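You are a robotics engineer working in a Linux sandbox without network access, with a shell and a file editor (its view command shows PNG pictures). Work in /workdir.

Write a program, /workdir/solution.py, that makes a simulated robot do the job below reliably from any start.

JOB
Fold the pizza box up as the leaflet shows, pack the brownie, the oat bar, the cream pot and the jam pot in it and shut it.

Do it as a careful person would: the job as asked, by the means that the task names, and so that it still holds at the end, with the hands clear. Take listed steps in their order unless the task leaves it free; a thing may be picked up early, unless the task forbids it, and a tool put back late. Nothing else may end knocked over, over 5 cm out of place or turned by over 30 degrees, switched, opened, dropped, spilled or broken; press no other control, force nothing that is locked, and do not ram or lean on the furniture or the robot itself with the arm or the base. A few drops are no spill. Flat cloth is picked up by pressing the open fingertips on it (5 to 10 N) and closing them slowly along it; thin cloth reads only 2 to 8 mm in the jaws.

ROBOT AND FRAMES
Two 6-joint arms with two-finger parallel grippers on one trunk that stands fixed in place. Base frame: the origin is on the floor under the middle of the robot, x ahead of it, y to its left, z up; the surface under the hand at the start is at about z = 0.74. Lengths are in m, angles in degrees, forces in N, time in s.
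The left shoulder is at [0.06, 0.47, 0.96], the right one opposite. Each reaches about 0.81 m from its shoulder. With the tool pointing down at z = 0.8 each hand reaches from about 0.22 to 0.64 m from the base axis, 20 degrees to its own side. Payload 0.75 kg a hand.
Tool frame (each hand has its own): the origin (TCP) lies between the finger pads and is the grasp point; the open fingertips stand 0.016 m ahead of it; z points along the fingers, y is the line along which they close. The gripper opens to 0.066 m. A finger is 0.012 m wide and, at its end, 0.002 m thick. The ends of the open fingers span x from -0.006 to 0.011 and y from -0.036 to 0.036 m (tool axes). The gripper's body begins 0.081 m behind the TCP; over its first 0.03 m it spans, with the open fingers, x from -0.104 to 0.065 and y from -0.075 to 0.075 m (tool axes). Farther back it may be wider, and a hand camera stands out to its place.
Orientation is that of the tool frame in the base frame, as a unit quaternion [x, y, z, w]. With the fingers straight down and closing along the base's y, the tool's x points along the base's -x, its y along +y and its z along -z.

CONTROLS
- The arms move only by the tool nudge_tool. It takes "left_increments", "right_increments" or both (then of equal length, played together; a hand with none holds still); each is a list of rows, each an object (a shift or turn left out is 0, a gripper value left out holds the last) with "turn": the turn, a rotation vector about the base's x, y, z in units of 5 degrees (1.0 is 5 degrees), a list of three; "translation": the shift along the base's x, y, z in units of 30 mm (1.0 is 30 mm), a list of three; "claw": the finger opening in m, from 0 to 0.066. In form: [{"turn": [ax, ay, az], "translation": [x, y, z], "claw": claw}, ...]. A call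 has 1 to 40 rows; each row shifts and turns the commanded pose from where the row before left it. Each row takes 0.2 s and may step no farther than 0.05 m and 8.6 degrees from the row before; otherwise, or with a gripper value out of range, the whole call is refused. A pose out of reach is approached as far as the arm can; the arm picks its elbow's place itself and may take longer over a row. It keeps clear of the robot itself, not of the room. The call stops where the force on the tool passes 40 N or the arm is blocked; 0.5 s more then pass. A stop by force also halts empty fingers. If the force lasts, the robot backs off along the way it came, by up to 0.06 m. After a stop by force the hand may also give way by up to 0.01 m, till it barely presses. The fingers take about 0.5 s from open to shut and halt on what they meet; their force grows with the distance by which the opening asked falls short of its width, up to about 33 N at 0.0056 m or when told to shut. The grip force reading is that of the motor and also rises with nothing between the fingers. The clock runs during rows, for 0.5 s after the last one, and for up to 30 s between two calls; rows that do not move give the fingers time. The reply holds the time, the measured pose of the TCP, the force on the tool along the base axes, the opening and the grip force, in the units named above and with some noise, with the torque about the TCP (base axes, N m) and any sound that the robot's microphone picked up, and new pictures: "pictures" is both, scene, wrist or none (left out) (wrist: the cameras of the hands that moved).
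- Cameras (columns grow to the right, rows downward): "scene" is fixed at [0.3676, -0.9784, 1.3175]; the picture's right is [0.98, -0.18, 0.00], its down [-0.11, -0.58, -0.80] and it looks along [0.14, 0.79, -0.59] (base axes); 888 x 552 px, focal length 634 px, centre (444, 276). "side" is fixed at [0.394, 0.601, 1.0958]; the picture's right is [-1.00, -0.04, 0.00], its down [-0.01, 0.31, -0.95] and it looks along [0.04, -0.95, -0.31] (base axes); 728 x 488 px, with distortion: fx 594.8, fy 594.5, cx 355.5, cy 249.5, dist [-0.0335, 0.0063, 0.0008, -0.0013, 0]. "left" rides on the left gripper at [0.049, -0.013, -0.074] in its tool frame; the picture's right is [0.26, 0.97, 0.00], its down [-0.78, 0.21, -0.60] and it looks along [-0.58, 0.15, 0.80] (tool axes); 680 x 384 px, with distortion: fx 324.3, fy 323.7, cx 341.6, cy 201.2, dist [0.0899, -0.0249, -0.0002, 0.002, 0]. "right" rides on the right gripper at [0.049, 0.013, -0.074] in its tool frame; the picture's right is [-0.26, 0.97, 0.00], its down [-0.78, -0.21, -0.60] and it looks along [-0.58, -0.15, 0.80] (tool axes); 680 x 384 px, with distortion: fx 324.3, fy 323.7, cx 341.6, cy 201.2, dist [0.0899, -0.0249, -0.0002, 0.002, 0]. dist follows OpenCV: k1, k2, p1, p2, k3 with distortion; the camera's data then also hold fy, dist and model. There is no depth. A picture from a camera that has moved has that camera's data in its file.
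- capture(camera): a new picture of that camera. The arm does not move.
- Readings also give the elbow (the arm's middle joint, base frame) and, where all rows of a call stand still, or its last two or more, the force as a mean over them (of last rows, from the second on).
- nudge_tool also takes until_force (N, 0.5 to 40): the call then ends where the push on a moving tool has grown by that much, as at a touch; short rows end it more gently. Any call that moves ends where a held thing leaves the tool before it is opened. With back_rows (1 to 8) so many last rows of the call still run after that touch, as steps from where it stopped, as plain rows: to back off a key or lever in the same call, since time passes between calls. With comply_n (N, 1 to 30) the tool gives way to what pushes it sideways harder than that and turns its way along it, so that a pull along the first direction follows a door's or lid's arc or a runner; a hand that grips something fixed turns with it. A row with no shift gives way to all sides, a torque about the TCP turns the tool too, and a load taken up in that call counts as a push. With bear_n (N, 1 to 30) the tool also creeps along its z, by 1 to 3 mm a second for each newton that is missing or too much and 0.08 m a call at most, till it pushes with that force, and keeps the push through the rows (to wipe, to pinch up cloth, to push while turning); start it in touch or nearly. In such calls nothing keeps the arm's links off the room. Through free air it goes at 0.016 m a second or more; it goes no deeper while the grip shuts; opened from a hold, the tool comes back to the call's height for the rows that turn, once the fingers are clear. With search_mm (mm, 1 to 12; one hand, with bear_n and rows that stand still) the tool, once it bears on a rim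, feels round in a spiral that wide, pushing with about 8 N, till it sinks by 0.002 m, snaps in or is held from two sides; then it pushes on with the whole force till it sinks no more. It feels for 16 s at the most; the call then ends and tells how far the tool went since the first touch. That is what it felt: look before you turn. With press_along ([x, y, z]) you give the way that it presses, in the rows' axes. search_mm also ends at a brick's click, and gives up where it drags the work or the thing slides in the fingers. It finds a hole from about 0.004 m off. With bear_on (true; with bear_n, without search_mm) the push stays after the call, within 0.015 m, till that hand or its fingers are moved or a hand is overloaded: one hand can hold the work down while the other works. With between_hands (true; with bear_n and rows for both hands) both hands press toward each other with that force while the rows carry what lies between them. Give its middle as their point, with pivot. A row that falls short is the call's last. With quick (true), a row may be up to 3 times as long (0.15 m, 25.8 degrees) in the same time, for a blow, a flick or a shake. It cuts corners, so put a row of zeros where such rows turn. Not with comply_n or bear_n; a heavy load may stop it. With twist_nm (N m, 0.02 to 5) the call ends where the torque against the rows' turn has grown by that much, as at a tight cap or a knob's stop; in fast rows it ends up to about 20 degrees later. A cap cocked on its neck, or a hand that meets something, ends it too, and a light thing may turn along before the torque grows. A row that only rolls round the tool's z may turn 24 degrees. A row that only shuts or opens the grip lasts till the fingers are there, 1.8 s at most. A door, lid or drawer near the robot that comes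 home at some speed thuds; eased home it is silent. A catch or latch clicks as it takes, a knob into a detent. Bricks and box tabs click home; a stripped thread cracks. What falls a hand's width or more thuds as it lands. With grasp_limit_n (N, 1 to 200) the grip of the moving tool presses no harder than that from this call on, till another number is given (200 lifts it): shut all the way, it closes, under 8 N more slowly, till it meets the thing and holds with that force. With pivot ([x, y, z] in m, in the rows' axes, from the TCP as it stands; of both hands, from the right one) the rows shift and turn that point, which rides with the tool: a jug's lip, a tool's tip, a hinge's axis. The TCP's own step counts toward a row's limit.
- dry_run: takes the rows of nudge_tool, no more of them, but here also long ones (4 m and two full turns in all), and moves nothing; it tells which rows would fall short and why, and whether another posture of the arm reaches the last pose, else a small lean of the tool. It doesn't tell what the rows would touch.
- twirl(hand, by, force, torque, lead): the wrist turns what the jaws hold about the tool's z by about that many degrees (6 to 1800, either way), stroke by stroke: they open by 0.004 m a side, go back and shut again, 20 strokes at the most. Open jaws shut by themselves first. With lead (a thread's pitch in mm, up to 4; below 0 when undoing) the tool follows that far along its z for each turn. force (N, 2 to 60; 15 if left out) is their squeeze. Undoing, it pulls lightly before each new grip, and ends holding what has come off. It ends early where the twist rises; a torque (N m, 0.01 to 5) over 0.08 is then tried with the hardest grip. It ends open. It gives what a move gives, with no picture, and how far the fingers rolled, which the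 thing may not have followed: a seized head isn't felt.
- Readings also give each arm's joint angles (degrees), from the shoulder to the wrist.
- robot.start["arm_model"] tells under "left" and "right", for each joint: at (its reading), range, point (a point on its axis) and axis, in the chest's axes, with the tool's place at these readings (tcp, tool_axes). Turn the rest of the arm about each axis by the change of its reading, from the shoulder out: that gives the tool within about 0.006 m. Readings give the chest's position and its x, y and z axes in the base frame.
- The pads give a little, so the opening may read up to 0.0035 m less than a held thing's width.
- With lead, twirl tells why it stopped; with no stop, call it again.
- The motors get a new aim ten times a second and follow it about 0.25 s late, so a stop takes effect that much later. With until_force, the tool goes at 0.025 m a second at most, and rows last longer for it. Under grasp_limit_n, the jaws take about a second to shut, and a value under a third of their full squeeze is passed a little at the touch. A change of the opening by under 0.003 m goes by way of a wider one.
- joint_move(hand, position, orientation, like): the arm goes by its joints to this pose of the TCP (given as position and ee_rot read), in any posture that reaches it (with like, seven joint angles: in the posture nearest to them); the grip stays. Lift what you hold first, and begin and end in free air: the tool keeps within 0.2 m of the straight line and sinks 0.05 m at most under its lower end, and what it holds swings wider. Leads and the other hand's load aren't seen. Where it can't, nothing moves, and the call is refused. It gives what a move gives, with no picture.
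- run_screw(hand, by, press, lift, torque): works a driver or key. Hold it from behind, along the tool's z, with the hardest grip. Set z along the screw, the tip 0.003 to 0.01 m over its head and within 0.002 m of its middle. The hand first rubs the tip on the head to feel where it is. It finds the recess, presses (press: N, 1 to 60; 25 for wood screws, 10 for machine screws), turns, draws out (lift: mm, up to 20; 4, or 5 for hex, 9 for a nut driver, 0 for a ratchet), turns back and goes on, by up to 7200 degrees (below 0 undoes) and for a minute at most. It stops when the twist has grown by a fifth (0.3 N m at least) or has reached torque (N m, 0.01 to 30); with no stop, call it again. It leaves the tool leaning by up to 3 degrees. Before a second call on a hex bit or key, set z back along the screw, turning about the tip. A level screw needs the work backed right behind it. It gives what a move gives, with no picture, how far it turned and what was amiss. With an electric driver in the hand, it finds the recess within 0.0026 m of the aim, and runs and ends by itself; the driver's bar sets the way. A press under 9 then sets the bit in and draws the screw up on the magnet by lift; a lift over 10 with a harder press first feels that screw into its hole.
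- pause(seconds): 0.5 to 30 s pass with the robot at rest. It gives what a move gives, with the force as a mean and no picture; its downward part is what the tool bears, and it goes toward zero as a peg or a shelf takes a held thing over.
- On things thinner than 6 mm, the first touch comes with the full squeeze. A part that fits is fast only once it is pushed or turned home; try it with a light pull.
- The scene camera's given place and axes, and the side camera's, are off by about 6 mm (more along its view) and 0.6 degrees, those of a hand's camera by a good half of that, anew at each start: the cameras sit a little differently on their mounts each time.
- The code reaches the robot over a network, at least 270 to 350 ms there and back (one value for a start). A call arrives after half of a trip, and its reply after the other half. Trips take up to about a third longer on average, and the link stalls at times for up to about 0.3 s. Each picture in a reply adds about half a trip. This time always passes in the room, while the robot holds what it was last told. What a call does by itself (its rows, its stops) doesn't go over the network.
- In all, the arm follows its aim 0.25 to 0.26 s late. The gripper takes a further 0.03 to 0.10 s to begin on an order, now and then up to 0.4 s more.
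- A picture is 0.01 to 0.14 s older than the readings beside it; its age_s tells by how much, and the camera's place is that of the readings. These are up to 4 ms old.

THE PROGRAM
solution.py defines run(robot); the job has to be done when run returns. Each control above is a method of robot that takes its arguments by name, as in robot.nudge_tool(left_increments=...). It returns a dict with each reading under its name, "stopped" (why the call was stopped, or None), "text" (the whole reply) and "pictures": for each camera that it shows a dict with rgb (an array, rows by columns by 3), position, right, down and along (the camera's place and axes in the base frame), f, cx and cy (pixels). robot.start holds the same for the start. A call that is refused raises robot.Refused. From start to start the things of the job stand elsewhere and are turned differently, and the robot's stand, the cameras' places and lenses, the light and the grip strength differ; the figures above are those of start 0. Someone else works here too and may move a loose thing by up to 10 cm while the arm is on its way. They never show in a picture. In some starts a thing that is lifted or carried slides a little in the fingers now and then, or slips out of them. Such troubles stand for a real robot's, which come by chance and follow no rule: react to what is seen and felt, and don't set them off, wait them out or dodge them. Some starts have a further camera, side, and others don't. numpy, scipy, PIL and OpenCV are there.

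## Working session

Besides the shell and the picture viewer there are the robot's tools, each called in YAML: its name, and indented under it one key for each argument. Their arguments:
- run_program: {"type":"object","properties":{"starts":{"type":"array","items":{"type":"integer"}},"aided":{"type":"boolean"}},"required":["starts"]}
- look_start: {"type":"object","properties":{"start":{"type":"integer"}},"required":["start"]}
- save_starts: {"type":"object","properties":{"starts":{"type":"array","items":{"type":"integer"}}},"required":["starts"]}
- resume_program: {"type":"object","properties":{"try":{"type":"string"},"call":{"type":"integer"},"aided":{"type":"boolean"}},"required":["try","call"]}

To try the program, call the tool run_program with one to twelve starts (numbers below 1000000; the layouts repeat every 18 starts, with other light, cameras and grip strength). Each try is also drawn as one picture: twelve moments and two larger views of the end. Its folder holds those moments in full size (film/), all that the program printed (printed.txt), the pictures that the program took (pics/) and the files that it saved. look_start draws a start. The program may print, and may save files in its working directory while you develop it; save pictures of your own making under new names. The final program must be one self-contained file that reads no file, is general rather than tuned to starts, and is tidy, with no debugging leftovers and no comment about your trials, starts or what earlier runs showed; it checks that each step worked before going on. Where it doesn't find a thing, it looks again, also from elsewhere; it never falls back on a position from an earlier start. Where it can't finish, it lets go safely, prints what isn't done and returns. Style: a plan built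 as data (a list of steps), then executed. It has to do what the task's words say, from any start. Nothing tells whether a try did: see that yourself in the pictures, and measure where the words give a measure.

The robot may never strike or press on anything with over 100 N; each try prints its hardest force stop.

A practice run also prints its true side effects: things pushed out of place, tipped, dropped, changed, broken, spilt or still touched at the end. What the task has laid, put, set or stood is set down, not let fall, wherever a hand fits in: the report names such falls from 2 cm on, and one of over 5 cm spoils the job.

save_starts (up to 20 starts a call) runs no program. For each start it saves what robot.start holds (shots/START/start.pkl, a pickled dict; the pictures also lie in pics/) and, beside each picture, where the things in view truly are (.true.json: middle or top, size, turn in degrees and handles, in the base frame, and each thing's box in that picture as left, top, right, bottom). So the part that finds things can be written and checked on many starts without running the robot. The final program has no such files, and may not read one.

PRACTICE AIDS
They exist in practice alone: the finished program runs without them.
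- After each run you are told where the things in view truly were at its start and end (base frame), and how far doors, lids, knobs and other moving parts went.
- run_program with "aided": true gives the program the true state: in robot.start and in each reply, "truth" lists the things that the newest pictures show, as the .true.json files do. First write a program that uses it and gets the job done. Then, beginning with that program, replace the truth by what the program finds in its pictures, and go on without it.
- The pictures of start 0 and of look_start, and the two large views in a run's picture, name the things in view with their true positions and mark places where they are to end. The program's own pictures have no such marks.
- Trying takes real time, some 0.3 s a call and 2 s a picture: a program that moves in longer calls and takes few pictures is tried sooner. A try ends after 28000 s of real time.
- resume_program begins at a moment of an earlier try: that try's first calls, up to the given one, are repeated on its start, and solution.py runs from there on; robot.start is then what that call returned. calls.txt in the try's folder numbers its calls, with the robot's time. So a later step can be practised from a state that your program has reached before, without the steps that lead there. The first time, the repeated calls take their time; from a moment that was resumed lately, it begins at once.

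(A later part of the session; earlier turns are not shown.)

run_program:
  starts: [72,73,74,75,76,77,78,79,80,81,82,83]
  aided: true

```text
start 72: the program ran to its end; ended at 1804 s after 910 calls; force stops 0; side effects: none; picture: runs/099_start72/film.png
truly, at the start (base frame, m): pizza box middle [0.463, -0.25, 0.741], turned 169.0 degrees; brownie middle [0.557, 0.091, 0.757], turned -98.0 degrees; pizza box inside top [0.462, -0.251, 0.743], turned 169.0 degrees; oat bar middle [0.535, 0.0, 0.755], turned -15.0 degrees; cream pot middle [0.449, 0.113, 0.755], turned -102.0 degrees; jam pot middle [0.431, 0.025, 0.755], turned -102.0 degrees; pizza box right side middle [0.356, -0.23, 0.741], turned to 0.0 degrees (shut 90.0, open 0.0); pizza box right back ear middle [0.336, -0.34, 0.741], turned to 0.0 degrees (shut 90.0, open 0.0); pizza box right front ear middle [0.378, -0.116, 0.741], turned to -0.0 degrees (shut 90.0, open 0.0); pizza box back wall middle [0.441, -0.361, 0.741], turned to -0.0 degrees (shut 90.0, open 0.0); pizza box front wall middle [0.484, -0.138, 0.741], turned to -0.0 degrees (shut 90.0, open 0.0); pizza box wall top middle [0.488, -0.114, 0.741], turned to 0.0 degrees (shut 90.0, open 0.0); pizza box inner wall middle [0.493, -0.09, 0.741], turned to 0.0 degrees (shut 90.0, open 0.0); pizza box right lid wing middle [0.324, -0.452, 0.741], turned to 0.0 degrees (shut 90.0, open 0.0); pizza box left side middle [0.569, -0.27, 0.741], turned to 0.0 degrees (shut 90.0, open 0.0); pizza box lid middle [0.421, -0.467, 0.741], turned to 0.0 degrees (shut 90.0, open 0.0)
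truly, at the end (base frame, m): pizza box middle [0.396, -0.197, 0.741], turned -172.0 degrees; brownie middle [0.431, -0.235, 0.755], turned -83.0 degrees; pizza box inside top [0.396, -0.199, 0.743], turned -172.0 degrees; oat bar middle [0.422, -0.161, 0.753], turned -82.0 degrees; cream pot middle [0.358, -0.231, 0.753], turned 176.0 degrees; jam pot middle [0.359, -0.156, 0.753], turned -64.0 degrees; blue tea towel middle [0.45, 0.395, 0.767], its own corners [[0.509, 0.474, 0.75], [0.459, 0.427, 0.745], [0.368, 0.312, 0.746], [0.485, 0.405, 0.773]], 19% lying open; pizza box right back ear middle [0.346, -0.293, 0.763], turned to 89.3 degrees (shut 90.0, open 0.0); pizza box back wall middle [0.408, -0.289, 0.763], turned to 87.1 degrees (shut 90.0, open 0.0); pizza box left back ear middle [0.469, -0.276, 0.763], turned to 89.3 degrees (shut 90.0, open 0.0); pizza box lid middle [0.397, -0.204, 0.783], turned to 93.7 degrees (shut 90.0, open 0.0); pizza box right lid wing middle [0.316, -0.212, 0.766], turned to 92.8 degrees (shut 90.0, open 0.0); pizza box right side middle [0.31, -0.208, 0.763], turned to 89.7 degrees (shut 90.0, open 0.0); green napkin middle [0.584, 0.417, 0.76], its own corners [[0.601, 0.476, 0.745], [0.628, 0.394, 0.745], [0.564, 0.31, 0.751], [0.487, 0.45, 0.768]], 31% lying open; laundry tray middle [0.585, 0.42, 0.762], turned -90.0 degrees; pizza box left lid wing middle [0.478, -0.191, 0.766], turned to 90.4 degrees (shut 90.0, open 0.0)
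truly, parts that move: pizza box right side turns from 90 (shut) to 0 (open) degrees: 0 at the start, 0 to 145.6 on the way, 89.7 at the end; pizza box right back ear turns from 90 (shut) to 0 (open) degrees: 0 at the start, -26.6 to 146.6 on the way, 89.3 at the end; pizza box right front ear turns from 90 (shut) to 0 (open) degrees: -0 at the start, -26.6 to 135.6 on the way, 89.5 at the end; pizza box back wall turns from 90 (shut) to 0 (open) degrees: -0 at the start, -0.6 to 90.7 on the way, 87.1 at the end; pizza box front wall turns from 90 (shut) to 0 (open) degrees: -0 at the start, -0.2 to 94.7 on the way, 89.3 at the end; pizza box wall top turns from 90 (shut) to 0 (open) degrees: 0 at the start, 0 to 111.8 on the way, 94.1 at the end; pizza box inner wall turns from 90 (shut) to 0 (open) degrees: 0 at the start, -1.1 to 109.2 on the way, 85 at the end; pizza box right lid wing turns from 90 (shut) to 0 (open) degrees: 0 at the start, 0 to 159.2 on the way, 92.8 at the end
MARK 908 shut_ t=1792
END BW=87 FW=89 IW=85 LBE=89 LFE=90 LW=90 LS=90 lid=94 LF=86 RBE=89 RFE=90 RW=93 RS=90 WT=94 box=[ 396. -197.  741.] -172.0 tilt=0

start 73: the program ran to its end; ended at 1823 s after 900 calls; force stops 2, the hardest at 40 N; side effects: none; picture: runs/099_start73/film.png
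truly, at the start (base frame, m): pizza box middle [0.468, -0.283, 0.741], turned 177.0 degrees; brownie middle [0.588, 0.092, 0.757], turned -138.0 degrees; pizza box inside top [0.468, -0.284, 0.743], turned 177.0 degrees; oat bar middle [0.512, 0.037, 0.755], turned -55.0 degrees; cream pot middle [0.52, 0.179, 0.755], turned -142.0 degrees; jam pot middle [0.449, 0.123, 0.755], turned -142.0 degrees; pizza box right front ear middle [0.366, -0.162, 0.741], turned to -0.0 degrees (shut 90.0, open 0.0); pizza box right side middle [0.36, -0.277, 0.741], turned to 0.0 degrees (shut 90.0, open 0.0); snack tray middle [0.518, 0.107, 0.742], turned -142.0 degrees; pizza box front wall middle [0.474, -0.17, 0.741], turned to -0.0 degrees (shut 90.0, open 0.0); pizza box wall top middle [0.475, -0.145, 0.741], turned to 0.0 degrees (shut 90.0, open 0.0); pizza box inner wall middle [0.477, -0.12, 0.741], turned to 0.0 degrees (shut 90.0, open 0.0); pizza box right back ear middle [0.354, -0.389, 0.741], turned to 0.0 degrees (shut 90.0, open 0.0); blue tea towel middle [0.4, 0.394, 0.767], its own corners [[0.459, 0.474, 0.75], [0.409, 0.427, 0.745], [0.318, 0.312, 0.746], [0.435, 0.405, 0.773]], 19% lying open; pizza box left front ear middle [0.582, -0.173, 0.741], turned to -0.0 degrees (shut 90.0, open 0.0); pizza box back wall middle [0.461, -0.396, 0.741], turned to -0.0 degrees (shut 90.0, open 0.0)
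truly, at the end (base frame, m): pizza box middle [0.395, -0.187, 0.741], turned -172.0 degrees; brownie middle [0.431, -0.226, 0.755], turned -83.0 degrees; pizza box inside top [0.395, -0.188, 0.743], turned -172.0 degrees; oat bar middle [0.421, -0.146, 0.753], turned -81.0 degrees; cream pot middle [0.357, -0.226, 0.753], turned 135.0 degrees; jam pot middle [0.358, -0.15, 0.753], turned -135.0 degrees; blue tea towel middle [0.4, 0.394, 0.767], its own corners [[0.459, 0.474, 0.75], [0.409, 0.427, 0.745], [0.318, 0.312, 0.746], [0.435, 0.405, 0.773]], 19% lying open; pizza box right back ear middle [0.345, -0.283, 0.763], turned to 89.3 degrees (shut 90.0, open 0.0); pizza box back wall middle [0.408, -0.279, 0.763], turned to 87.2 degrees (shut 90.0, open 0.0); green napkin middle [0.535, 0.416, 0.76], its own corners [[0.551, 0.476, 0.745], [0.578, 0.393, 0.745], [0.515, 0.309, 0.751], [0.437, 0.45, 0.768]], 31% lying open; laundry tray middle [0.535, 0.42, 0.762], turned -90.0 degrees; pizza box left back ear middle [0.469, -0.266, 0.763], turned to 89.3 degrees (shut 90.0, open 0.0); pizza box lid middle [0.396, -0.194, 0.783], turned to 93.7 degrees (shut 90.0, open 0.0); pizza box right lid wing middle [0.316, -0.202, 0.767], turned to 97.4 degrees (shut 90.0, open 0.0); pizza box right side middle [0.309, -0.199, 0.763], turned to 89.7 degrees (shut 90.0, open 0.0); pizza box left lid wing middle [0.477, -0.18, 0.766], turned to 90.5 degrees (shut 90.0, open 0.0)
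truly, parts that move: pizza box right front ear turns from 90 (shut) to 0 (open) degrees: -0 at the start, -26 to 136 on the way, 89.5 at the end; pizza box right side turns from 90 (shut) to 0 (open) degrees: 0 at the start, 0 to 145.3 on the way, 89.7 at the end; pizza box front wall turns from 90 (shut) to 0 (open) degrees: -0 at the start, -0.3 to 94.6 on the way, 89.4 at the end; pizza box wall top turns from 90 (shut) to 0 (open) degrees: 0 at the start, -0.1 to 112.5 on the way, 94.7 at the end; pizza box inner wall turns from 90 (shut) to 0 (open) degrees: 0 at the start, -1.1 to 107.8 on the way, 84.4 at the end; pizza box right back ear turns from 90 (shut) to 0 (open) degrees: 0 at the start, -25.9 to 145.7 on the way, 89.3 at the end; pizza box left front ear turns from 90 (shut) to 0 (open) degrees: -0 at the start, -22.5 to 130.9 on the way, 89.5 at the end; pizza box back wall turns from 90 (shut) to 0 (open) degrees: -0 at the start, -0.6 to 88.2 on the way, 87.2 at the end
MARK 898 shut_ t=1812
END BW=87 FW=89 IW=84 LBE=89 LFE=90 LW=90 LS=90 lid=94 LF=86 RBE=89 RFE=90 RW=97 RS=90 WT=95 box=[ 395. -187.  741.] -172.0 tilt=0

start 74: the program ran to its end; ended at 1762 s after 874 calls; force stops 1, the hardest at 40 N; side effects: none; picture: runs/099_start74/film.png
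truly, at the start (base frame, m): pizza box middle [0.492, -0.311, 0.741], turned 145.0 degrees; brownie middle [0.452, 0.082, 0.757], turned 147.0 degrees; pizza box inside top [0.491, -0.313, 0.743], turned 145.0 degrees; oat bar middle [0.38, 0.141, 0.755], turned -130.0 degrees; cream pot middle [0.519, 0.17, 0.755], turned 143.0 degrees; jam pot middle [0.447, 0.224, 0.755], turned 143.0 degrees; pizza box right side middle [0.403, -0.249, 0.741], turned to 0.0 degrees (shut 90.0, open 0.0); pizza box right front ear middle [0.47, -0.155, 0.741], turned to -0.0 degrees (shut 90.0, open 0.0); pizza box right back ear middle [0.339, -0.342, 0.741], turned to 0.0 degrees (shut 90.0, open 0.0); pizza box front wall middle [0.557, -0.219, 0.741], turned to -0.0 degrees (shut 90.0, open 0.0); pizza box wall top middle [0.571, -0.198, 0.741], turned to -0.0 degrees (shut 90.0, open 0.0); pizza box inner wall middle [0.585, -0.178, 0.741], turned to 0.0 degrees (shut 90.0, open 0.0); pizza box back wall middle [0.427, -0.404, 0.741], turned to -0.0 degrees (shut 90.0, open 0.0); snack tray middle [0.45, 0.153, 0.742], turned 143.0 degrees; pizza box right lid wing middle [0.282, -0.438, 0.741], turned to 0.0 degrees (shut 90.0, open 0.0); pizza box left side middle [0.58, -0.374, 0.741], turned to 0.0 degrees (shut 90.0, open 0.0)
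truly, at the end (base frame, m): pizza box middle [0.402, -0.202, 0.741], turned -173.0 degrees; brownie middle [0.434, -0.235, 0.755], turned -174.0 degrees; pizza box inside top [0.403, -0.204, 0.743], turned -173.0 degrees; oat bar middle [0.43, -0.16, 0.753], turned -83.0 degrees; cream pot middle [0.364, -0.237, 0.753], turned 61.0 degrees; jam pot middle [0.367, -0.161, 0.753], turned 149.0 degrees; blue tea towel middle [0.4, 0.444, 0.767], its own corners [[0.459, 0.524, 0.75], [0.409, 0.477, 0.745], [0.318, 0.362, 0.746], [0.435, 0.455, 0.773]], 19% lying open; pizza box right back ear middle [0.352, -0.298, 0.763], turned to 89.3 degrees (shut 90.0, open 0.0); green napkin middle [0.535, 0.466, 0.76], its own corners [[0.551, 0.526, 0.745], [0.578, 0.443, 0.745], [0.515, 0.359, 0.751], [0.437, 0.5, 0.768]], 31% lying open; pizza box back wall middle [0.414, -0.294, 0.763], turned to 87.1 degrees (shut 90.0, open 0.0); laundry tray middle [0.535, 0.47, 0.762], turned -90.0 degrees; pizza box left back ear middle [0.475, -0.282, 0.763], turned to 89.3 degrees (shut 90.0, open 0.0); pizza box lid middle [0.403, -0.209, 0.783], turned to 93.6 degrees (shut 90.0, open 0.0); pizza box right lid wing middle [0.323, -0.216, 0.767], turned to 96.2 degrees (shut 90.0, open 0.0); pizza box right side middle [0.316, -0.213, 0.763], turned to 89.5 degrees (shut 90.0, open 0.0); pizza box left lid wing middle [0.484, -0.196, 0.767], turned to 89.5 degrees (shut 90.0, open 0.0)
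truly, parts that move: pizza box right side turns from 90 (shut) to 0 (open) degrees: 0 at the start, 0 to 145.7 on the way, 89.5 at the end; pizza box right front ear turns from 90 (shut) to 0 (open) degrees: -0 at the start, -27 to 135.6 on the way, 89.5 at the end; pizza box right back ear turns from 90 (shut) to 0 (open) degrees: 0 at the start, -27 to 143.4 on the way, 89.3 at the end; pizza box front wall turns from 90 (shut) to 0 (open) degrees: -0 at the start, -0.2 to 93.5 on the way, 89.3 at the end; pizza box wall top turns from 90 (shut) to 0 (open) degrees: -0 at the start, -0.1 to 110.7 on the way, 93.3 at the end; pizza box inner wall turns from 90 (shut) to 0 (open) degrees: 0 at the start, -1.2 to 109.2 on the way, 85.8 at the end; pizza box back wall turns from 90 (shut) to 0 (open) degrees: -0 at the start, -0.5 to 90.6 on the way, 87.1 at the end; pizza box right lid wing turns from 90 (shut) to 0 (open) degrees: 0 at the start, 0 to 163.5 on the way, 96.2 at the end
MARK 872 shut_ t=1750
END BW=87 FW=89 IW=86 LBE=89 LFE=90 LW=90 LS=90 lid=94 LF=86 RBE=89 RFE=90 RW=96 RS=90 WT=93 box=[ 402. -202.  741.] -173.0 tilt=0

start 75: the program ran to its end; ended at 2233 s after 1046 calls; force stops 0; side effects: none; picture: runs/099_start75/film.png
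truly, at the start (base frame, m): pizza box middle [0.446, -0.155, 0.741], turned -164.0 degrees; brownie middle [0.643, 0.189, 0.757], turned -143.0 degrees; pizza box inside top [0.447, -0.156, 0.743], turned -164.0 degrees; oat bar middle [0.563, 0.141, 0.755], turned -60.0 degrees; cream pot middle [0.582, 0.281, 0.755], turned -147.0 degrees; jam pot middle [0.507, 0.232, 0.755], turned -147.0 degrees; pizza box right front ear middle [0.31, -0.074, 0.741], turned to -0.0 degrees (shut 90.0, open 0.0); pizza box front wall middle [0.415, -0.046, 0.741], turned to -0.0 degrees (shut 90.0, open 0.0); pizza box wall top middle [0.408, -0.022, 0.741], turned to 0.0 degrees (shut 90.0, open 0.0); pizza box inner wall middle [0.401, 0.002, 0.741], turned to 0.0 degrees (shut 90.0, open 0.0); pizza box right side middle [0.342, -0.185, 0.741], turned to 0.0 degrees (shut 90.0, open 0.0); pizza box left front ear middle [0.518, -0.014, 0.741], turned to -0.0 degrees (shut 90.0, open 0.0); pizza box left side middle [0.55, -0.125, 0.741], turned to 0.0 degrees (shut 90.0, open 0.0); pizza box right back ear middle [0.374, -0.293, 0.741], turned to 0.0 degrees (shut 90.0, open 0.0); pizza box back wall middle [0.478, -0.263, 0.741], turned to -0.0 degrees (shut 90.0, open 0.0); blue tea towel middle [0.4, 0.495, 0.767], its own corners [[0.459, 0.574, 0.75], [0.409, 0.527, 0.745], [0.318, 0.412, 0.746], [0.435, 0.505, 0.773]], 19% lying open
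truly, at the end (base frame, m): pizza box middle [0.417, -0.142, 0.741], turned -176.0 degrees; brownie middle [0.451, -0.201, 0.755], turned -86.0 degrees; pizza box inside top [0.417, -0.143, 0.743], turned -176.0 degrees; oat bar middle [0.447, -0.11, 0.753], turned -86.0 degrees; cream pot middle [0.379, -0.198, 0.753], turned 127.0 degrees; jam pot middle [0.379, -0.112, 0.753], turned -143.0 degrees; pizza box lid flap middle [0.421, -0.198, 0.955], turned to -13.6 degrees (shut 90.0, open 0.0); pizza box right lid wing middle [0.342, -0.218, 0.854], turned to 95.5 degrees (shut 90.0, open 0.0); pizza box lid middle [0.423, -0.229, 0.857], turned to 56.9 degrees (shut 90.0, open 0.0); pizza box left lid wing middle [0.504, -0.207, 0.854], turned to 90.7 degrees (shut 90.0, open 0.0); pizza box wall top middle [0.411, -0.053, 0.784], turned to 94.8 degrees (shut 90.0, open 0.0); pizza box right side middle [0.331, -0.148, 0.763], turned to 89.7 degrees (shut 90.0, open 0.0); pizza box right front ear middle [0.352, -0.058, 0.763], turned to 89.5 degrees (shut 90.0, open 0.0); blue tea towel middle [0.4, 0.495, 0.767], its own corners [[0.459, 0.574, 0.75], [0.409, 0.527, 0.745], [0.318, 0.412, 0.746], [0.435, 0.505, 0.773]], 19% lying open; pizza box inner wall middle [0.412, -0.057, 0.763], turned to 84.2 degrees (shut 90.0, open 0.0); pizza box front wall middle [0.411, -0.05, 0.763], turned to 89.4 degrees (shut 90.0, open 0.0)
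truly, parts that move: pizza box right front ear turns from 90 (shut) to 0 (open) degrees: -0 at the start, -27.9 to 139.6 on the way, 89.5 at the end; pizza box front wall turns from 90 (shut) to 0 (open) degrees: -0 at the start, -0.2 to 94.5 on the way, 89.4 at the end; pizza box wall top turns from 90 (shut) to 0 (open) degrees: 0 at the start, 0 to 112.1 on the way, 94.8 at the end; pizza box inner wall turns from 90 (shut) to 0 (open) degrees: 0 at the start, 0 to 108 on the way, 84.2 at the end; pizza box right side turns from 90 (shut) to 0 (open) degrees: 0 at the start, 0 to 146.5 on the way, 89.7 at the end; pizza box left front ear turns from 90 (shut) to 0 (open) degrees: -0 at the start, -26.4 to 135.6 on the way, 89.5 at the end; pizza box left side turns from 90 (shut) to 0 (open) degrees: 0 at the start, 0 to 145.5 on the way, 89.7 at the end; pizza box right back ear turns from 90 (shut) to 0 (open) degrees: 0 at the start, -27.9 to 149.3 on the way, 88.6 at the end
TROUBLE 1045 shut_ the lid does not stay shut
END BW=53 FW=89 IW=84 LBE=88 LFE=90 LW=91 LS=90 lid=57 LF=-14 RBE=89 RFE=90 RW=96 RS=90 WT=95 box=[ 417. -142.  741.] -176.0 tilt=0

start 76: the program ran to its end; ended at 1925 s after 933 calls; force stops 3, the hardest at 41 N; side effects: none; picture: runs/099_start76/film.png
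truly, at the start (base frame, m): pizza box middle [0.397, -0.193, 0.741], turned -155.0 degrees; brownie middle [0.51, 0.228, 0.757], turned -92.0 degrees; pizza box inside top [0.397, -0.194, 0.743], turned -155.0 degrees; oat bar middle [0.496, 0.136, 0.755], turned -9.0 degrees; cream pot middle [0.4, 0.241, 0.755], turned -96.0 degrees; jam pot middle [0.39, 0.151, 0.755], turned -96.0 degrees; pizza box front wall middle [0.35, -0.09, 0.741], turned to -0.0 degrees (shut 90.0, open 0.0); pizza box wall top middle [0.339, -0.067, 0.741], turned to -0.0 degrees (shut 90.0, open 0.0); pizza box right front ear middle [0.251, -0.133, 0.741], turned to -0.0 degrees (shut 90.0, open 0.0); pizza box inner wall middle [0.329, -0.045, 0.741], turned to 0.0 degrees (shut 90.0, open 0.0); snack tray middle [0.45, 0.19, 0.742], turned -96.0 degrees; pizza box right side middle [0.298, -0.238, 0.741], turned to 0.0 degrees (shut 90.0, open 0.0); pizza box left front ear middle [0.447, -0.043, 0.741], turned to -0.0 degrees (shut 90.0, open 0.0); pizza box left side middle [0.495, -0.148, 0.741], turned to 0.0 degrees (shut 90.0, open 0.0); pizza box back wall middle [0.444, -0.296, 0.741], turned to -0.0 degrees (shut 90.0, open 0.0); pizza box right back ear middle [0.345, -0.34, 0.741], turned to 0.0 degrees (shut 90.0, open 0.0)
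truly, at the end (base frame, m): pizza box middle [0.398, -0.185, 0.741], turned -173.0 degrees; brownie middle [0.429, -0.223, 0.755], turned -84.0 degrees; pizza box inside top [0.398, -0.186, 0.743], turned -173.0 degrees; oat bar middle [0.424, -0.145, 0.753], turned -84.0 degrees; cream pot middle [0.361, -0.221, 0.753], turned -180.0 degrees; jam pot middle [0.362, -0.143, 0.753], turned -90.0 degrees; blue tea towel middle [0.35, 0.445, 0.767], its own corners [[0.409, 0.524, 0.75], [0.359, 0.477, 0.745], [0.268, 0.362, 0.746], [0.385, 0.455, 0.773]], 19% lying open; green napkin middle [0.484, 0.467, 0.76], its own corners [[0.501, 0.526, 0.745], [0.528, 0.444, 0.745], [0.464, 0.36, 0.751], [0.387, 0.5, 0.768]], 31% lying open; laundry tray middle [0.485, 0.47, 0.762], turned -90.0 degrees; pizza box right back ear middle [0.347, -0.28, 0.763], turned to 89.3 degrees (shut 90.0, open 0.0); pizza box back wall middle [0.409, -0.277, 0.763], turned to 87.1 degrees (shut 90.0, open 0.0); pizza box left back ear middle [0.47, -0.265, 0.763], turned to 89.3 degrees (shut 90.0, open 0.0); pizza box lid middle [0.398, -0.192, 0.783], turned to 93.7 degrees (shut 90.0, open 0.0); yellow bar cloth middle [0.619, 0.453, 0.762], its own corners [[0.656, 0.558, 0.767], [0.632, 0.429, 0.745], [0.612, 0.33, 0.786], [0.533, 0.493, 0.77]], 33% lying open; pizza box right lid wing middle [0.319, -0.199, 0.767], turned to 97.1 degrees (shut 90.0, open 0.0); pizza box right side middle [0.312, -0.195, 0.763], turned to 89.4 degrees (shut 90.0, open 0.0)
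truly, parts that move: pizza box front wall turns from 90 (shut) to 0 (open) degrees: -0 at the start, -0.3 to 95.3 on the way, 89.3 at the end; pizza box wall top turns from 90 (shut) to 0 (open) degrees: -0 at the start, -0.1 to 110.6 on the way, 92.1 at the end; pizza box right front ear turns from 90 (shut) to 0 (open) degrees: -0 at the start, -27.9 to 136.6 on the way, 89.5 at the end; pizza box inner wall turns from 90 (shut) to 0 (open) degrees: 0 at the start, -0.6 to 109.6 on the way, 86.9 at the end; pizza box right side turns from 90 (shut) to 0 (open) degrees: 0 at the start, 0 to 146.3 on the way, 89.4 at the end; pizza box left front ear turns from 90 (shut) to 0 (open) degrees: -0 at the start, -27.1 to 132.1 on the way, 89.5 at the end; pizza box left side turns from 90 (shut) to 0 (open) degrees: 0 at the start, 0 to 145.8 on the way, 89.4 at the end; pizza box back wall turns from 90 (shut) to 0 (open) degrees: -0 at the start, -0.9 to 90.8 on the way, 87.1 at the end
MARK 931 shut_ t=1913
END BW=87 FW=89 IW=87 LBE=89 LFE=90 LW=90 LS=89 lid=94 LF=86 RBE=89 RFE=90 RW=97 RS=89 WT=92 box=[ 398. -185.  741.] -173.0 tilt=0

start 77: the program ran to its end; ended at 2250 s after 1080 calls; force stops 2, the hardest at 40 N; side effects: none; picture: runs/099_start77/film.png
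truly, at the start (base frame, m): pizza box middle [0.423, -0.178, 0.741], turned 151.0 degrees; brownie middle [0.442, 0.25, 0.757], turned 4.0 degrees; pizza box inside top [0.422, -0.179, 0.743], turned 151.0 degrees; oat bar middle [0.535, 0.247, 0.755], turned 87.0 degrees; cream pot middle [0.443, 0.14, 0.755], turned 0.0 degrees; jam pot middle [0.533, 0.14, 0.755], turned 0.0 degrees; pizza box right side middle [0.328, -0.125, 0.741], turned to 0.0 degrees (shut 90.0, open 0.0); pizza box right front ear middle [0.385, -0.024, 0.741], turned to 0.0 degrees (shut 90.0, open 0.0); snack tray middle [0.487, 0.195, 0.742], turned 0.0 degrees; pizza box front wall middle [0.478, -0.079, 0.741], turned to -0.0 degrees (shut 90.0, open 0.0); pizza box wall top middle [0.49, -0.057, 0.741], turned to -0.0 degrees (shut 90.0, open 0.0); pizza box inner wall middle [0.502, -0.036, 0.741], turned to 0.0 degrees (shut 90.0, open 0.0); pizza box right back ear middle [0.273, -0.223, 0.741], turned to 0.0 degrees (shut 90.0, open 0.0); pizza box back wall middle [0.367, -0.277, 0.741], turned to -0.0 degrees (shut 90.0, open 0.0); pizza box left side middle [0.517, -0.231, 0.741], turned to 0.0 degrees (shut 90.0, open 0.0); pizza box left front ear middle [0.573, -0.13, 0.741], turned to -0.0 degrees (shut 90.0, open 0.0)
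truly, at the end (base frame, m): pizza box middle [0.407, -0.134, 0.741], turned -173.0 degrees; brownie middle [0.441, -0.192, 0.755], turned 6.0 degrees; pizza box inside top [0.407, -0.136, 0.743], turned -173.0 degrees; oat bar middle [0.437, -0.098, 0.753], turned 97.0 degrees; cream pot middle [0.37, -0.191, 0.753], turned -81.0 degrees; jam pot middle [0.373, -0.098, 0.753], turned 8.0 degrees; pizza box lid flap middle [0.413, -0.186, 0.954], turned to -8.5 degrees (shut 90.0, open 0.0); pizza box right lid wing middle [0.335, -0.213, 0.854], turned to 93.8 degrees (shut 90.0, open 0.0); pizza box lid middle [0.417, -0.22, 0.857], turned to 57.5 degrees (shut 90.0, open 0.0); pizza box left lid wing middle [0.497, -0.194, 0.854], turned to 90.3 degrees (shut 90.0, open 0.0); pizza box wall top middle [0.397, -0.046, 0.784], turned to 93.9 degrees (shut 90.0, open 0.0); pizza box right side middle [0.321, -0.144, 0.763], turned to 89.6 degrees (shut 90.0, open 0.0); pizza box right front ear middle [0.338, -0.053, 0.763], turned to 89.5 degrees (shut 90.0, open 0.0); blue tea towel middle [0.4, 0.544, 0.767], its own corners [[0.459, 0.624, 0.75], [0.409, 0.577, 0.745], [0.318, 0.462, 0.746], [0.435, 0.555, 0.773]], 19% lying open; pizza box inner wall middle [0.397, -0.05, 0.763], turned to 85.2 degrees (shut 90.0, open 0.0); pizza box front wall middle [0.396, -0.043, 0.763], turned to 89.3 degrees (shut 90.0, open 0.0)
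truly, parts that move: pizza box right side turns from 90 (shut) to 0 (open) degrees: 0 at the start, 0 to 144.1 on the way, 89.6 at the end; pizza box right front ear turns from 90 (shut) to 0 (open) degrees: 0 at the start, -22.7 to 137.5 on the way, 89.5 at the end; pizza box front wall turns from 90 (shut) to 0 (open) degrees: -0 at the start, -0.2 to 94.5 on the way, 89.3 at the end; pizza box wall top turns from 90 (shut) to 0 (open) degrees: -0 at the start, -0.1 to 112.4 on the way, 93.9 at the end; pizza box inner wall turns from 90 (shut) to 0 (open) degrees: 0 at the start, 0 to 109.9 on the way, 85.2 at the end; pizza box right back ear turns from 90 (shut) to 0 (open) degrees: 0 at the start, -22.7 to 147.5 on the way, 87.5 at the end; pizza box back wall turns from 90 (shut) to 0 (open) degrees: -0 at the start, -0.9 to 77.5 on the way, 53.4 at the end; pizza box left side turns from 90 (shut) to 0 (open) degrees: 0 at the start, 0 to 144.3 on the way, 89.6 at the end
TROUBLE 1079 shut_ the lid does not stay shut
END BW=53 FW=89 IW=85 LBE=87 LFE=90 LW=90 LS=90 lid=58 LF=-8 RBE=88 RFE=90 RW=94 RS=90 WT=94 box=[ 407. -134.  741.] -173.0 tilt=0

start 78: the program ran to its end; ended at 1863 s after 916 calls; force stops 2, the hardest at 46 N; side effects: none; picture: runs/099_start78/film.png
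truly, at the start (base frame, m): pizza box middle [0.422, -0.286, 0.741], turned 169.0 degrees; brownie middle [0.453, 0.117, 0.757], turned 1.0 degrees; pizza box inside top [0.421, -0.288, 0.743], turned 169.0 degrees; oat bar middle [0.546, 0.11, 0.755], turned 84.0 degrees; cream pot middle [0.448, 0.007, 0.755], turned -3.0 degrees; jam pot middle [0.537, 0.003, 0.755], turned -3.0 degrees; pizza box front wall middle [0.444, -0.175, 0.741], turned to -0.0 degrees (shut 90.0, open 0.0); pizza box right side middle [0.316, -0.265, 0.741], turned to 0.0 degrees (shut 90.0, open 0.0); pizza box wall top middle [0.449, -0.151, 0.741], turned to 0.0 degrees (shut 90.0, open 0.0); pizza box right front ear middle [0.338, -0.152, 0.741], turned to -0.0 degrees (shut 90.0, open 0.0); pizza box inner wall middle [0.454, -0.127, 0.741], turned to 0.0 degrees (shut 90.0, open 0.0); pizza box left side middle [0.528, -0.308, 0.741], turned to 0.0 degrees (shut 90.0, open 0.0); pizza box back wall middle [0.399, -0.397, 0.741], turned to -0.0 degrees (shut 90.0, open 0.0); pizza box left front ear middle [0.55, -0.195, 0.741], turned to -0.0 degrees (shut 90.0, open 0.0); pizza box right back ear middle [0.294, -0.376, 0.741], turned to 0.0 degrees (shut 90.0, open 0.0); pizza box left back ear middle [0.505, -0.418, 0.741], turned to 0.0 degrees (shut 90.0, open 0.0)
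truly, at the end (base frame, m): pizza box middle [0.398, -0.202, 0.741], turned -172.0 degrees; brownie middle [0.432, -0.243, 0.755], turned 98.0 degrees; pizza box inside top [0.398, -0.204, 0.743], turned -172.0 degrees; oat bar middle [0.422, -0.162, 0.753], turned 98.0 degrees; cream pot middle [0.359, -0.242, 0.753], turned -55.0 degrees; jam pot middle [0.362, -0.165, 0.753], turned 36.0 degrees; blue tea towel middle [0.4, 0.394, 0.767], its own corners [[0.459, 0.474, 0.75], [0.409, 0.427, 0.745], [0.318, 0.312, 0.746], [0.435, 0.405, 0.773]], 19% lying open; pizza box right back ear middle [0.349, -0.299, 0.763], turned to 89.3 degrees (shut 90.0, open 0.0); pizza box back wall middle [0.411, -0.294, 0.763], turned to 87.1 degrees (shut 90.0, open 0.0); green napkin middle [0.535, 0.416, 0.76], its own corners [[0.551, 0.476, 0.745], [0.578, 0.393, 0.745], [0.515, 0.309, 0.751], [0.437, 0.45, 0.768]], 31% lying open; laundry tray middle [0.535, 0.42, 0.762], turned -90.0 degrees; pizza box left back ear middle [0.472, -0.281, 0.763], turned to 89.3 degrees (shut 90.0, open 0.0); pizza box lid middle [0.399, -0.209, 0.783], turned to 93.8 degrees (shut 90.0, open 0.0); pizza box right lid wing middle [0.319, -0.218, 0.766], turned to 94.7 degrees (shut 90.0, open 0.0); pizza box right side middle [0.312, -0.214, 0.763], turned to 89.5 degrees (shut 90.0, open 0.0); pizza box left lid wing middle [0.48, -0.195, 0.766], turned to 89.8 degrees (shut 90.0, open 0.0)
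truly, parts that move: pizza box front wall turns from 90 (shut) to 0 (open) degrees: -0 at the start, -0.2 to 93.1 on the way, 89.3 at the end; pizza box right side turns from 90 (shut) to 0 (open) degrees: 0 at the start, 0 to 144.2 on the way, 89.5 at the end; pizza box wall top turns from 90 (shut) to 0 (open) degrees: 0 at the start, -0.1 to 106.2 on the way, 93.1 at the end; pizza box right front ear turns from 90 (shut) to 0 (open) degrees: -0 at the start, -22.9 to 140.6 on the way, 89.5 at the end; pizza box inner wall turns from 90 (shut) to 0 (open) degrees: 0 at the start, -0.3 to 108.8 on the way, 86 at the end; pizza box left side turns from 90 (shut) to 0 (open) degrees: 0 at the start, 0 to 145.4 on the way, 89.5 at the end; pizza box back wall turns from 90 (shut) to 0 (open) degrees: -0 at the start, -0.6 to 90.6 on the way, 87.1 at the end; pizza box left front ear turns from 90 (shut) to 0 (open) degrees: -0 at the start, -26.2 to 131.3 on the way, 89.5 at the end
MARK 914 shut_ t=1851
END BW=87 FW=89 IW=86 LBE=89 LFE=90 LW=90 LS=90 lid=94 LF=86 RBE=89 RFE=90 RW=95 RS=90 WT=93 box=[ 398. -202.  741.] -172.0 tilt=0

start 79: the program ran to its end; ended at 1641 s after 775 calls; force stops 11, the hardest at 53 N; side effects: none; picture: runs/099_start79/film.png
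truly, at the start (base frame, m): pizza box middle [0.506, -0.222, 0.741], turned 178.0 degrees; brownie middle [0.403, 0.198, 0.757], turned 91.0 degrees; pizza box inside top [0.506, -0.223, 0.743], turned 178.0 degrees; oat bar middle [0.411, 0.291, 0.755], turned 174.0 degrees; cream pot middle [0.513, 0.192, 0.755], turned 87.0 degrees; jam pot middle [0.517, 0.282, 0.755], turned 87.0 degrees; snack tray middle [0.46, 0.24, 0.742], turned 87.0 degrees; pizza box right front ear middle [0.403, -0.102, 0.741], turned to -0.0 degrees (shut 90.0, open 0.0); blue tea towel middle [0.4, 0.544, 0.767], its own corners [[0.459, 0.624, 0.75], [0.409, 0.577, 0.745], [0.318, 0.462, 0.746], [0.435, 0.555, 0.773]], 19% lying open; pizza box right side middle [0.398, -0.217, 0.741], turned to 0.0 degrees (shut 90.0, open 0.0); pizza box wall top middle [0.512, -0.084, 0.741], turned to -0.0 degrees (shut 90.0, open 0.0); pizza box inner wall middle [0.513, -0.059, 0.741], turned to 0.0 degrees (shut 90.0, open 0.0); pizza box front wall middle [0.511, -0.108, 0.741], turned to -0.0 degrees (shut 90.0, open 0.0); green napkin middle [0.535, 0.566, 0.76], its own corners [[0.551, 0.626, 0.745], [0.578, 0.543, 0.745], [0.515, 0.459, 0.751], [0.437, 0.6, 0.768]], 31% lying open; laundry tray middle [0.535, 0.57, 0.762], turned -90.0 degrees; pizza box right back ear middle [0.394, -0.33, 0.741], turned to 0.0 degrees (shut 90.0, open 0.0)
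truly, at the end (base frame, m): pizza box middle [0.39, -0.298, 0.741], turned 168.0 degrees; brownie middle [0.403, 0.198, 0.757], turned 91.0 degrees; pizza box inside top [0.389, -0.3, 0.743], turned 168.0 degrees; oat bar middle [0.411, 0.291, 0.755], turned 174.0 degrees; cream pot middle [0.513, 0.192, 0.755], turned 87.0 degrees; jam pot middle [0.517, 0.282, 0.755], turned 87.0 degrees; pizza box inner wall middle [0.414, -0.18, 0.802], turned to 19.3 degrees (shut 90.0, open 0.0); pizza box wall top middle [0.414, -0.18, 0.778], turned to 21.7 degrees (shut 90.0, open 0.0); pizza box front wall middle [0.411, -0.195, 0.758], turned to 49.8 degrees (shut 90.0, open 0.0); pizza box left front ear middle [0.472, -0.219, 0.768], turned to 77.8 degrees (shut 90.0, open 0.0); pizza box right front ear middle [0.346, -0.195, 0.767], turned to 81.6 degrees (shut 90.0, open 0.0); pizza box left side middle [0.479, -0.316, 0.763], turned to 78.6 degrees (shut 90.0, open 0.0); pizza box right side middle [0.302, -0.28, 0.763], turned to 81.2 degrees (shut 90.0, open 0.0); pizza box left back ear middle [0.437, -0.4, 0.767], turned to 86.1 degrees (shut 90.0, open 0.0); pizza box right back ear middle [0.307, -0.374, 0.766], turned to 84.6 degrees (shut 90.0, open 0.0); blue tea towel middle [0.4, 0.544, 0.767], its own corners [[0.459, 0.624, 0.75], [0.409, 0.577, 0.745], [0.318, 0.462, 0.746], [0.435, 0.555, 0.773]], 19% lying open
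truly, parts that move: pizza box right front ear turns from 90 (shut) to 0 (open) degrees: -0 at the start, -27.3 to 138.2 on the way, 81.6 at the end; pizza box right side turns from 90 (shut) to 0 (open) degrees: 0 at the start, 0 to 145.8 on the way, 81.2 at the end; pizza box wall top turns from 90 (shut) to 0 (open) degrees: -0 at the start, -0.1 to 63.6 on the way, 21.7 at the end; pizza box inner wall turns from 90 (shut) to 0 (open) degrees: 0 at the start, -0.6 to 131.7 on the way, 19.3 at the end; pizza box front wall turns from 90 (shut) to 0 (open) degrees: -0 at the start, -0.4 to 90.9 on the way, 49.8 at the end; pizza box right back ear turns from 90 (shut) to 0 (open) degrees: 0 at the start, -27.2 to 145.8 on the way, 84.6 at the end; pizza box right lid wing turns from 90 (shut) to 0 (open) degrees: 0 at the start, 0 to 0 on the way, 0 at the end; pizza box lid turns from 90 (shut) to 0 (open) degrees: 0 at the start, -0.5 to 0 on the way, -0 at the end
TROUBLE 774 lock_ the tabs do not stay in their slots
END FW=50 IW=19 LBE=86 LFE=78 LS=79 RBE=85 RFE=82 RS=81 WT=22 box=[ 390. -298.  741.] 168.0 tilt=0

start 80: the program ran to its end; ended at 1934 s after 929 calls; force stops 4, the hardest at 42 N; side effects: none; picture: runs/099_start80/film.png
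truly, at the start (base frame, m): pizza box middle [0.384, -0.217, 0.741], turned -175.0 degrees; brownie middle [0.508, 0.075, 0.757], turned -169.0 degrees; pizza box inside top [0.384, -0.219, 0.743], turned -175.0 degrees; oat bar middle [0.415, 0.067, 0.755], turned -86.0 degrees; cream pot middle [0.495, 0.184, 0.755], turned -173.0 degrees; jam pot middle [0.405, 0.173, 0.755], turned -173.0 degrees; snack tray middle [0.457, 0.124, 0.742], turned -173.0 degrees; pizza box inner wall middle [0.37, -0.055, 0.741], turned to 0.0 degrees (shut 90.0, open 0.0); pizza box right side middle [0.276, -0.226, 0.741], turned to 0.0 degrees (shut 90.0, open 0.0); pizza box wall top middle [0.372, -0.08, 0.741], turned to 0.0 degrees (shut 90.0, open 0.0); pizza box front wall middle [0.374, -0.104, 0.741], turned to -0.0 degrees (shut 90.0, open 0.0); pizza box back wall middle [0.393, -0.33, 0.741], turned to -0.0 degrees (shut 90.0, open 0.0); pizza box left side middle [0.491, -0.208, 0.741], turned to 0.0 degrees (shut 90.0, open 0.0); pizza box right front ear middle [0.267, -0.111, 0.741], turned to -0.0 degrees (shut 90.0, open 0.0); pizza box right back ear middle [0.285, -0.338, 0.741], turned to 0.0 degrees (shut 90.0, open 0.0); pizza box left front ear middle [0.482, -0.093, 0.741], turned to -0.0 degrees (shut 90.0, open 0.0)
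truly, at the end (base frame, m): pizza box middle [0.401, -0.193, 0.741], turned -173.0 degrees; brownie middle [0.432, -0.235, 0.755], turned -84.0 degrees; pizza box inside top [0.401, -0.195, 0.743], turned -173.0 degrees; oat bar middle [0.43, -0.161, 0.753], turned -84.0 degrees; cream pot middle [0.366, -0.229, 0.753], turned 103.0 degrees; jam pot middle [0.366, -0.154, 0.753], turned -168.0 degrees; green napkin middle [0.435, 0.466, 0.76], its own corners [[0.451, 0.526, 0.745], [0.478, 0.443, 0.745], [0.415, 0.359, 0.751], [0.337, 0.5, 0.768]], 31% lying open; blue tea towel middle [0.3, 0.444, 0.767], its own corners [[0.359, 0.524, 0.75], [0.309, 0.477, 0.745], [0.218, 0.362, 0.746], [0.335, 0.455, 0.773]], 19% lying open; laundry tray middle [0.435, 0.47, 0.762], turned -90.0 degrees; pizza box right back ear middle [0.35, -0.288, 0.763], turned to 89.3 degrees (shut 90.0, open 0.0); pizza box back wall middle [0.412, -0.285, 0.763], turned to 87.1 degrees (shut 90.0, open 0.0); yellow bar cloth middle [0.569, 0.452, 0.762], its own corners [[0.607, 0.558, 0.767], [0.582, 0.429, 0.745], [0.562, 0.33, 0.786], [0.483, 0.493, 0.77]], 33% lying open; pizza box left back ear middle [0.473, -0.274, 0.763], turned to 89.3 degrees (shut 90.0, open 0.0); pizza box lid middle [0.402, -0.2, 0.783], turned to 93.6 degrees (shut 90.0, open 0.0); pizza box right lid wing middle [0.321, -0.207, 0.767], turned to 91.5 degrees (shut 90.0, open 0.0); pizza box right side middle [0.315, -0.203, 0.763], turned to 89.8 degrees (shut 90.0, open 0.0)
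truly, parts that move: pizza box inner wall turns from 90 (shut) to 0 (open) degrees: 0 at the start, -1.1 to 108.5 on the way, 84.1 at the end; pizza box right side turns from 90 (shut) to 0 (open) degrees: 0 at the start, 0 to 146.3 on the way, 89.8 at the end; pizza box wall top turns from 90 (shut) to 0 (open) degrees: 0 at the start, -0.1 to 115.1 on the way, 94.9 at the end; pizza box front wall turns from 90 (shut) to 0 (open) degrees: -0 at the start, -0.2 to 96.2 on the way, 89.4 at the end; pizza box back wall turns from 90 (shut) to 0 (open) degrees: -0 at the start, -0.5 to 90.6 on the way, 87.1 at the end; pizza box left side turns from 90 (shut) to 0 (open) degrees: 0 at the start, 0 to 144.4 on the way, 89.8 at the end; pizza box right front ear turns from 90 (shut) to 0 (open) degrees: -0 at the start, -27.9 to 137 on the way, 89.5 at the end; pizza box right back ear turns from 90 (shut) to 0 (open) degrees: 0 at the start, -27.9 to 143.7 on the way, 89.3 at the end
MARK 927 shut_ t=1922
END BW=87 FW=89 IW=84 LBE=89 LFE=90 LW=91 LS=90 lid=94 LF=86 RBE=89 RFE=90 RW=92 RS=90 WT=95 box=[ 401. -193.  741.] -173.0 tilt=0

start 81: the program ran to its end; ended at 595 s after 278 calls; force stops 1, the hardest at 40 N; side effects: none; picture: runs/099_start81/film.png
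truly, at the start (base frame, m): pizza box middle [0.337, -0.196, 0.741], turned -149.0 degrees; brownie middle [0.372, 0.185, 0.757], turned -2.0 degrees; pizza box inside top [0.338, -0.197, 0.743], turned -149.0 degrees; oat bar middle [0.465, 0.173, 0.755], turned 81.0 degrees; cream pot middle [0.362, 0.076, 0.755], turned -6.0 degrees; jam pot middle [0.451, 0.067, 0.755], turned -6.0 degrees; pizza box front wall middle [0.278, -0.099, 0.741], turned to -0.0 degrees (shut 90.0, open 0.0); pizza box wall top middle [0.265, -0.078, 0.741], turned to 0.0 degrees (shut 90.0, open 0.0); pizza box left front ear middle [0.369, -0.041, 0.741], turned to -0.0 degrees (shut 90.0, open 0.0); pizza box left side middle [0.429, -0.14, 0.741], turned to 0.0 degrees (shut 90.0, open 0.0); pizza box inner wall middle [0.252, -0.057, 0.741], turned to 0.0 degrees (shut 90.0, open 0.0); pizza box right side middle [0.245, -0.252, 0.741], turned to 0.0 degrees (shut 90.0, open 0.0); snack tray middle [0.412, 0.126, 0.742], turned -6.0 degrees; pizza box back wall middle [0.396, -0.293, 0.741], turned to -0.0 degrees (shut 90.0, open 0.0); pizza box left back ear middle [0.488, -0.236, 0.741], turned to 0.0 degrees (shut 90.0, open 0.0); pizza box right back ear middle [0.304, -0.348, 0.741], turned to 0.0 degrees (shut 90.0, open 0.0)
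truly, at the end (base frame, m): pizza box middle [0.404, -0.286, 0.742], turned 179.0 degrees; brownie middle [0.372, 0.185, 0.757], turned -2.0 degrees; pizza box inside top [0.404, -0.288, 0.743], turned 179.0 degrees; oat bar middle [0.465, 0.173, 0.755], turned 81.0 degrees; cream pot middle [0.362, 0.076, 0.755], turned -6.0 degrees; jam pot middle [0.451, 0.067, 0.755], turned -6.0 degrees; pizza box right front ear middle [0.34, -0.178, 0.762], turned to 46.0 degrees (shut 90.0, open 0.0); pizza box front wall middle [0.406, -0.173, 0.742], turned to 0.2 degrees (shut 90.0, open 0.0); pizza box wall top middle [0.407, -0.148, 0.742], turned to 0.1 degrees (shut 90.0, open 0.0); pizza box inner wall middle [0.407, -0.124, 0.742], turned to 0.0 degrees (shut 90.0, open 0.0); pizza box right side middle [0.319, -0.285, 0.763], turned to 92.1 degrees (shut 90.0, open 0.0); pizza box left front ear middle [0.499, -0.173, 0.763], turned to -11.1 degrees (shut 90.0, open 0.0); pizza box left side middle [0.492, -0.288, 0.763], turned to 86.8 degrees (shut 90.0, open 0.0); pizza box right back ear middle [0.302, -0.392, 0.764], turned to -38.4 degrees (shut 90.0, open 0.0); pizza box back wall middle [0.402, -0.399, 0.742], turned to -0.1 degrees (shut 90.0, open 0.0); blue tea towel middle [0.3, 0.444, 0.767], its own corners [[0.359, 0.524, 0.75], [0.309, 0.477, 0.745], [0.218, 0.362, 0.746], [0.335, 0.455, 0.773]], 19% lying open
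truly, parts that move: pizza box front wall turns from 90 (shut) to 0 (open) degrees: -0 at the start, -0 to 0.8 on the way, 0.2 at the end; pizza box wall top turns from 90 (shut) to 0 (open) degrees: 0 at the start, 0 to 0.1 on the way, 0.1 at the end; pizza box left front ear turns from 90 (shut) to 0 (open) degrees: -0 at the start, -27.9 to -0 on the way, -11.1 at the end; pizza box left side turns from 90 (shut) to 0 (open) degrees: 0 at the start, 0 to 146.6 on the way, 86.8 at the end; pizza box inner wall turns from 90 (shut) to 0 (open) degrees: 0 at the start, 0 to 0 on the way, 0 at the end; pizza box right side turns from 90 (shut) to 0 (open) degrees: 0 at the start, 0 to 157.3 on the way, 92.1 at the end; pizza box back wall turns from 90 (shut) to 0 (open) degrees: -0 at the start, -0.5 to 0.2 on the way, -0.1 at the end; pizza box left back ear turns from 90 (shut) to 0 (open) degrees: 0 at the start, -27.9 to 0.1 on the way, -11.1 at the end
TROUBLE 277 fold_ RFE the right front ear does not stay in
END LBE=-11 LFE=-11 LS=87 RBE=-38 RFE=46 RS=92 box=[ 404. -286.  742.] 179.0 tilt=0

start 82: the program ran to its end; ended at 1899 s after 903 calls; force stops 4, the hardest at 40 N; side effects: none; picture: runs/099_start82/film.png
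truly, at the start (base frame, m): pizza box middle [0.468, -0.289, 0.741], turned -161.0 degrees; brownie middle [0.47, 0.213, 0.757], turned -19.0 degrees; pizza box inside top [0.469, -0.29, 0.743], turned -161.0 degrees; oat bar middle [0.554, 0.174, 0.755], turned 64.0 degrees; cream pot middle [0.427, 0.112, 0.755], turned -23.0 degrees; jam pot middle [0.51, 0.077, 0.755], turned -23.0 degrees; snack tray middle [0.49, 0.145, 0.742], turned -23.0 degrees; blue tea towel middle [0.45, 0.394, 0.767], its own corners [[0.509, 0.474, 0.75], [0.459, 0.427, 0.745], [0.368, 0.312, 0.746], [0.485, 0.405, 0.773]], 19% lying open; pizza box right front ear middle [0.328, -0.215, 0.741], turned to -0.0 degrees (shut 90.0, open 0.0); pizza box inner wall middle [0.415, -0.135, 0.741], turned to 0.0 degrees (shut 90.0, open 0.0); pizza box wall top middle [0.423, -0.158, 0.741], turned to 0.0 degrees (shut 90.0, open 0.0); pizza box front wall middle [0.431, -0.182, 0.741], turned to -0.0 degrees (shut 90.0, open 0.0); pizza box right side middle [0.366, -0.324, 0.741], turned to 0.0 degrees (shut 90.0, open 0.0); green napkin middle [0.585, 0.416, 0.76], its own corners [[0.601, 0.476, 0.745], [0.628, 0.393, 0.745], [0.565, 0.309, 0.751], [0.487, 0.45, 0.768]], 31% lying open; pizza box left front ear middle [0.532, -0.144, 0.741], turned to -0.0 degrees (shut 90.0, open 0.0); laundry tray middle [0.585, 0.42, 0.762], turned -90.0 degrees
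truly, at the end (base frame, m): pizza box middle [0.401, -0.204, 0.741], turned -173.0 degrees; brownie middle [0.432, -0.232, 0.755], turned 6.0 degrees; pizza box inside top [0.401, -0.205, 0.743], turned -173.0 degrees; oat bar middle [0.426, -0.165, 0.753], turned 96.0 degrees; cream pot middle [0.364, -0.238, 0.753], turned -77.0 degrees; jam pot middle [0.366, -0.163, 0.753], turned -14.0 degrees; blue tea towel middle [0.45, 0.394, 0.767], its own corners [[0.509, 0.474, 0.75], [0.459, 0.427, 0.745], [0.368, 0.312, 0.746], [0.485, 0.405, 0.773]], 19% lying open; pizza box right back ear middle [0.349, -0.299, 0.763], turned to 89.3 degrees (shut 90.0, open 0.0); pizza box back wall middle [0.411, -0.296, 0.763], turned to 87.2 degrees (shut 90.0, open 0.0); pizza box left back ear middle [0.473, -0.284, 0.763], turned to 89.3 degrees (shut 90.0, open 0.0); pizza box lid middle [0.402, -0.211, 0.783], turned to 94.1 degrees (shut 90.0, open 0.0); pizza box right lid wing middle [0.321, -0.217, 0.766], turned to 94.9 degrees (shut 90.0, open 0.0); green napkin middle [0.585, 0.416, 0.76], its own corners [[0.601, 0.476, 0.745], [0.628, 0.393, 0.745], [0.565, 0.309, 0.751], [0.487, 0.45, 0.768]], 31% lying open; pizza box right side middle [0.315, -0.214, 0.763], turned to 89.7 degrees (shut 90.0, open 0.0); laundry tray middle [0.585, 0.42, 0.762], turned -90.0 degrees; pizza box left lid wing middle [0.483, -0.199, 0.766], turned to 90.2 degrees (shut 90.0, open 0.0)
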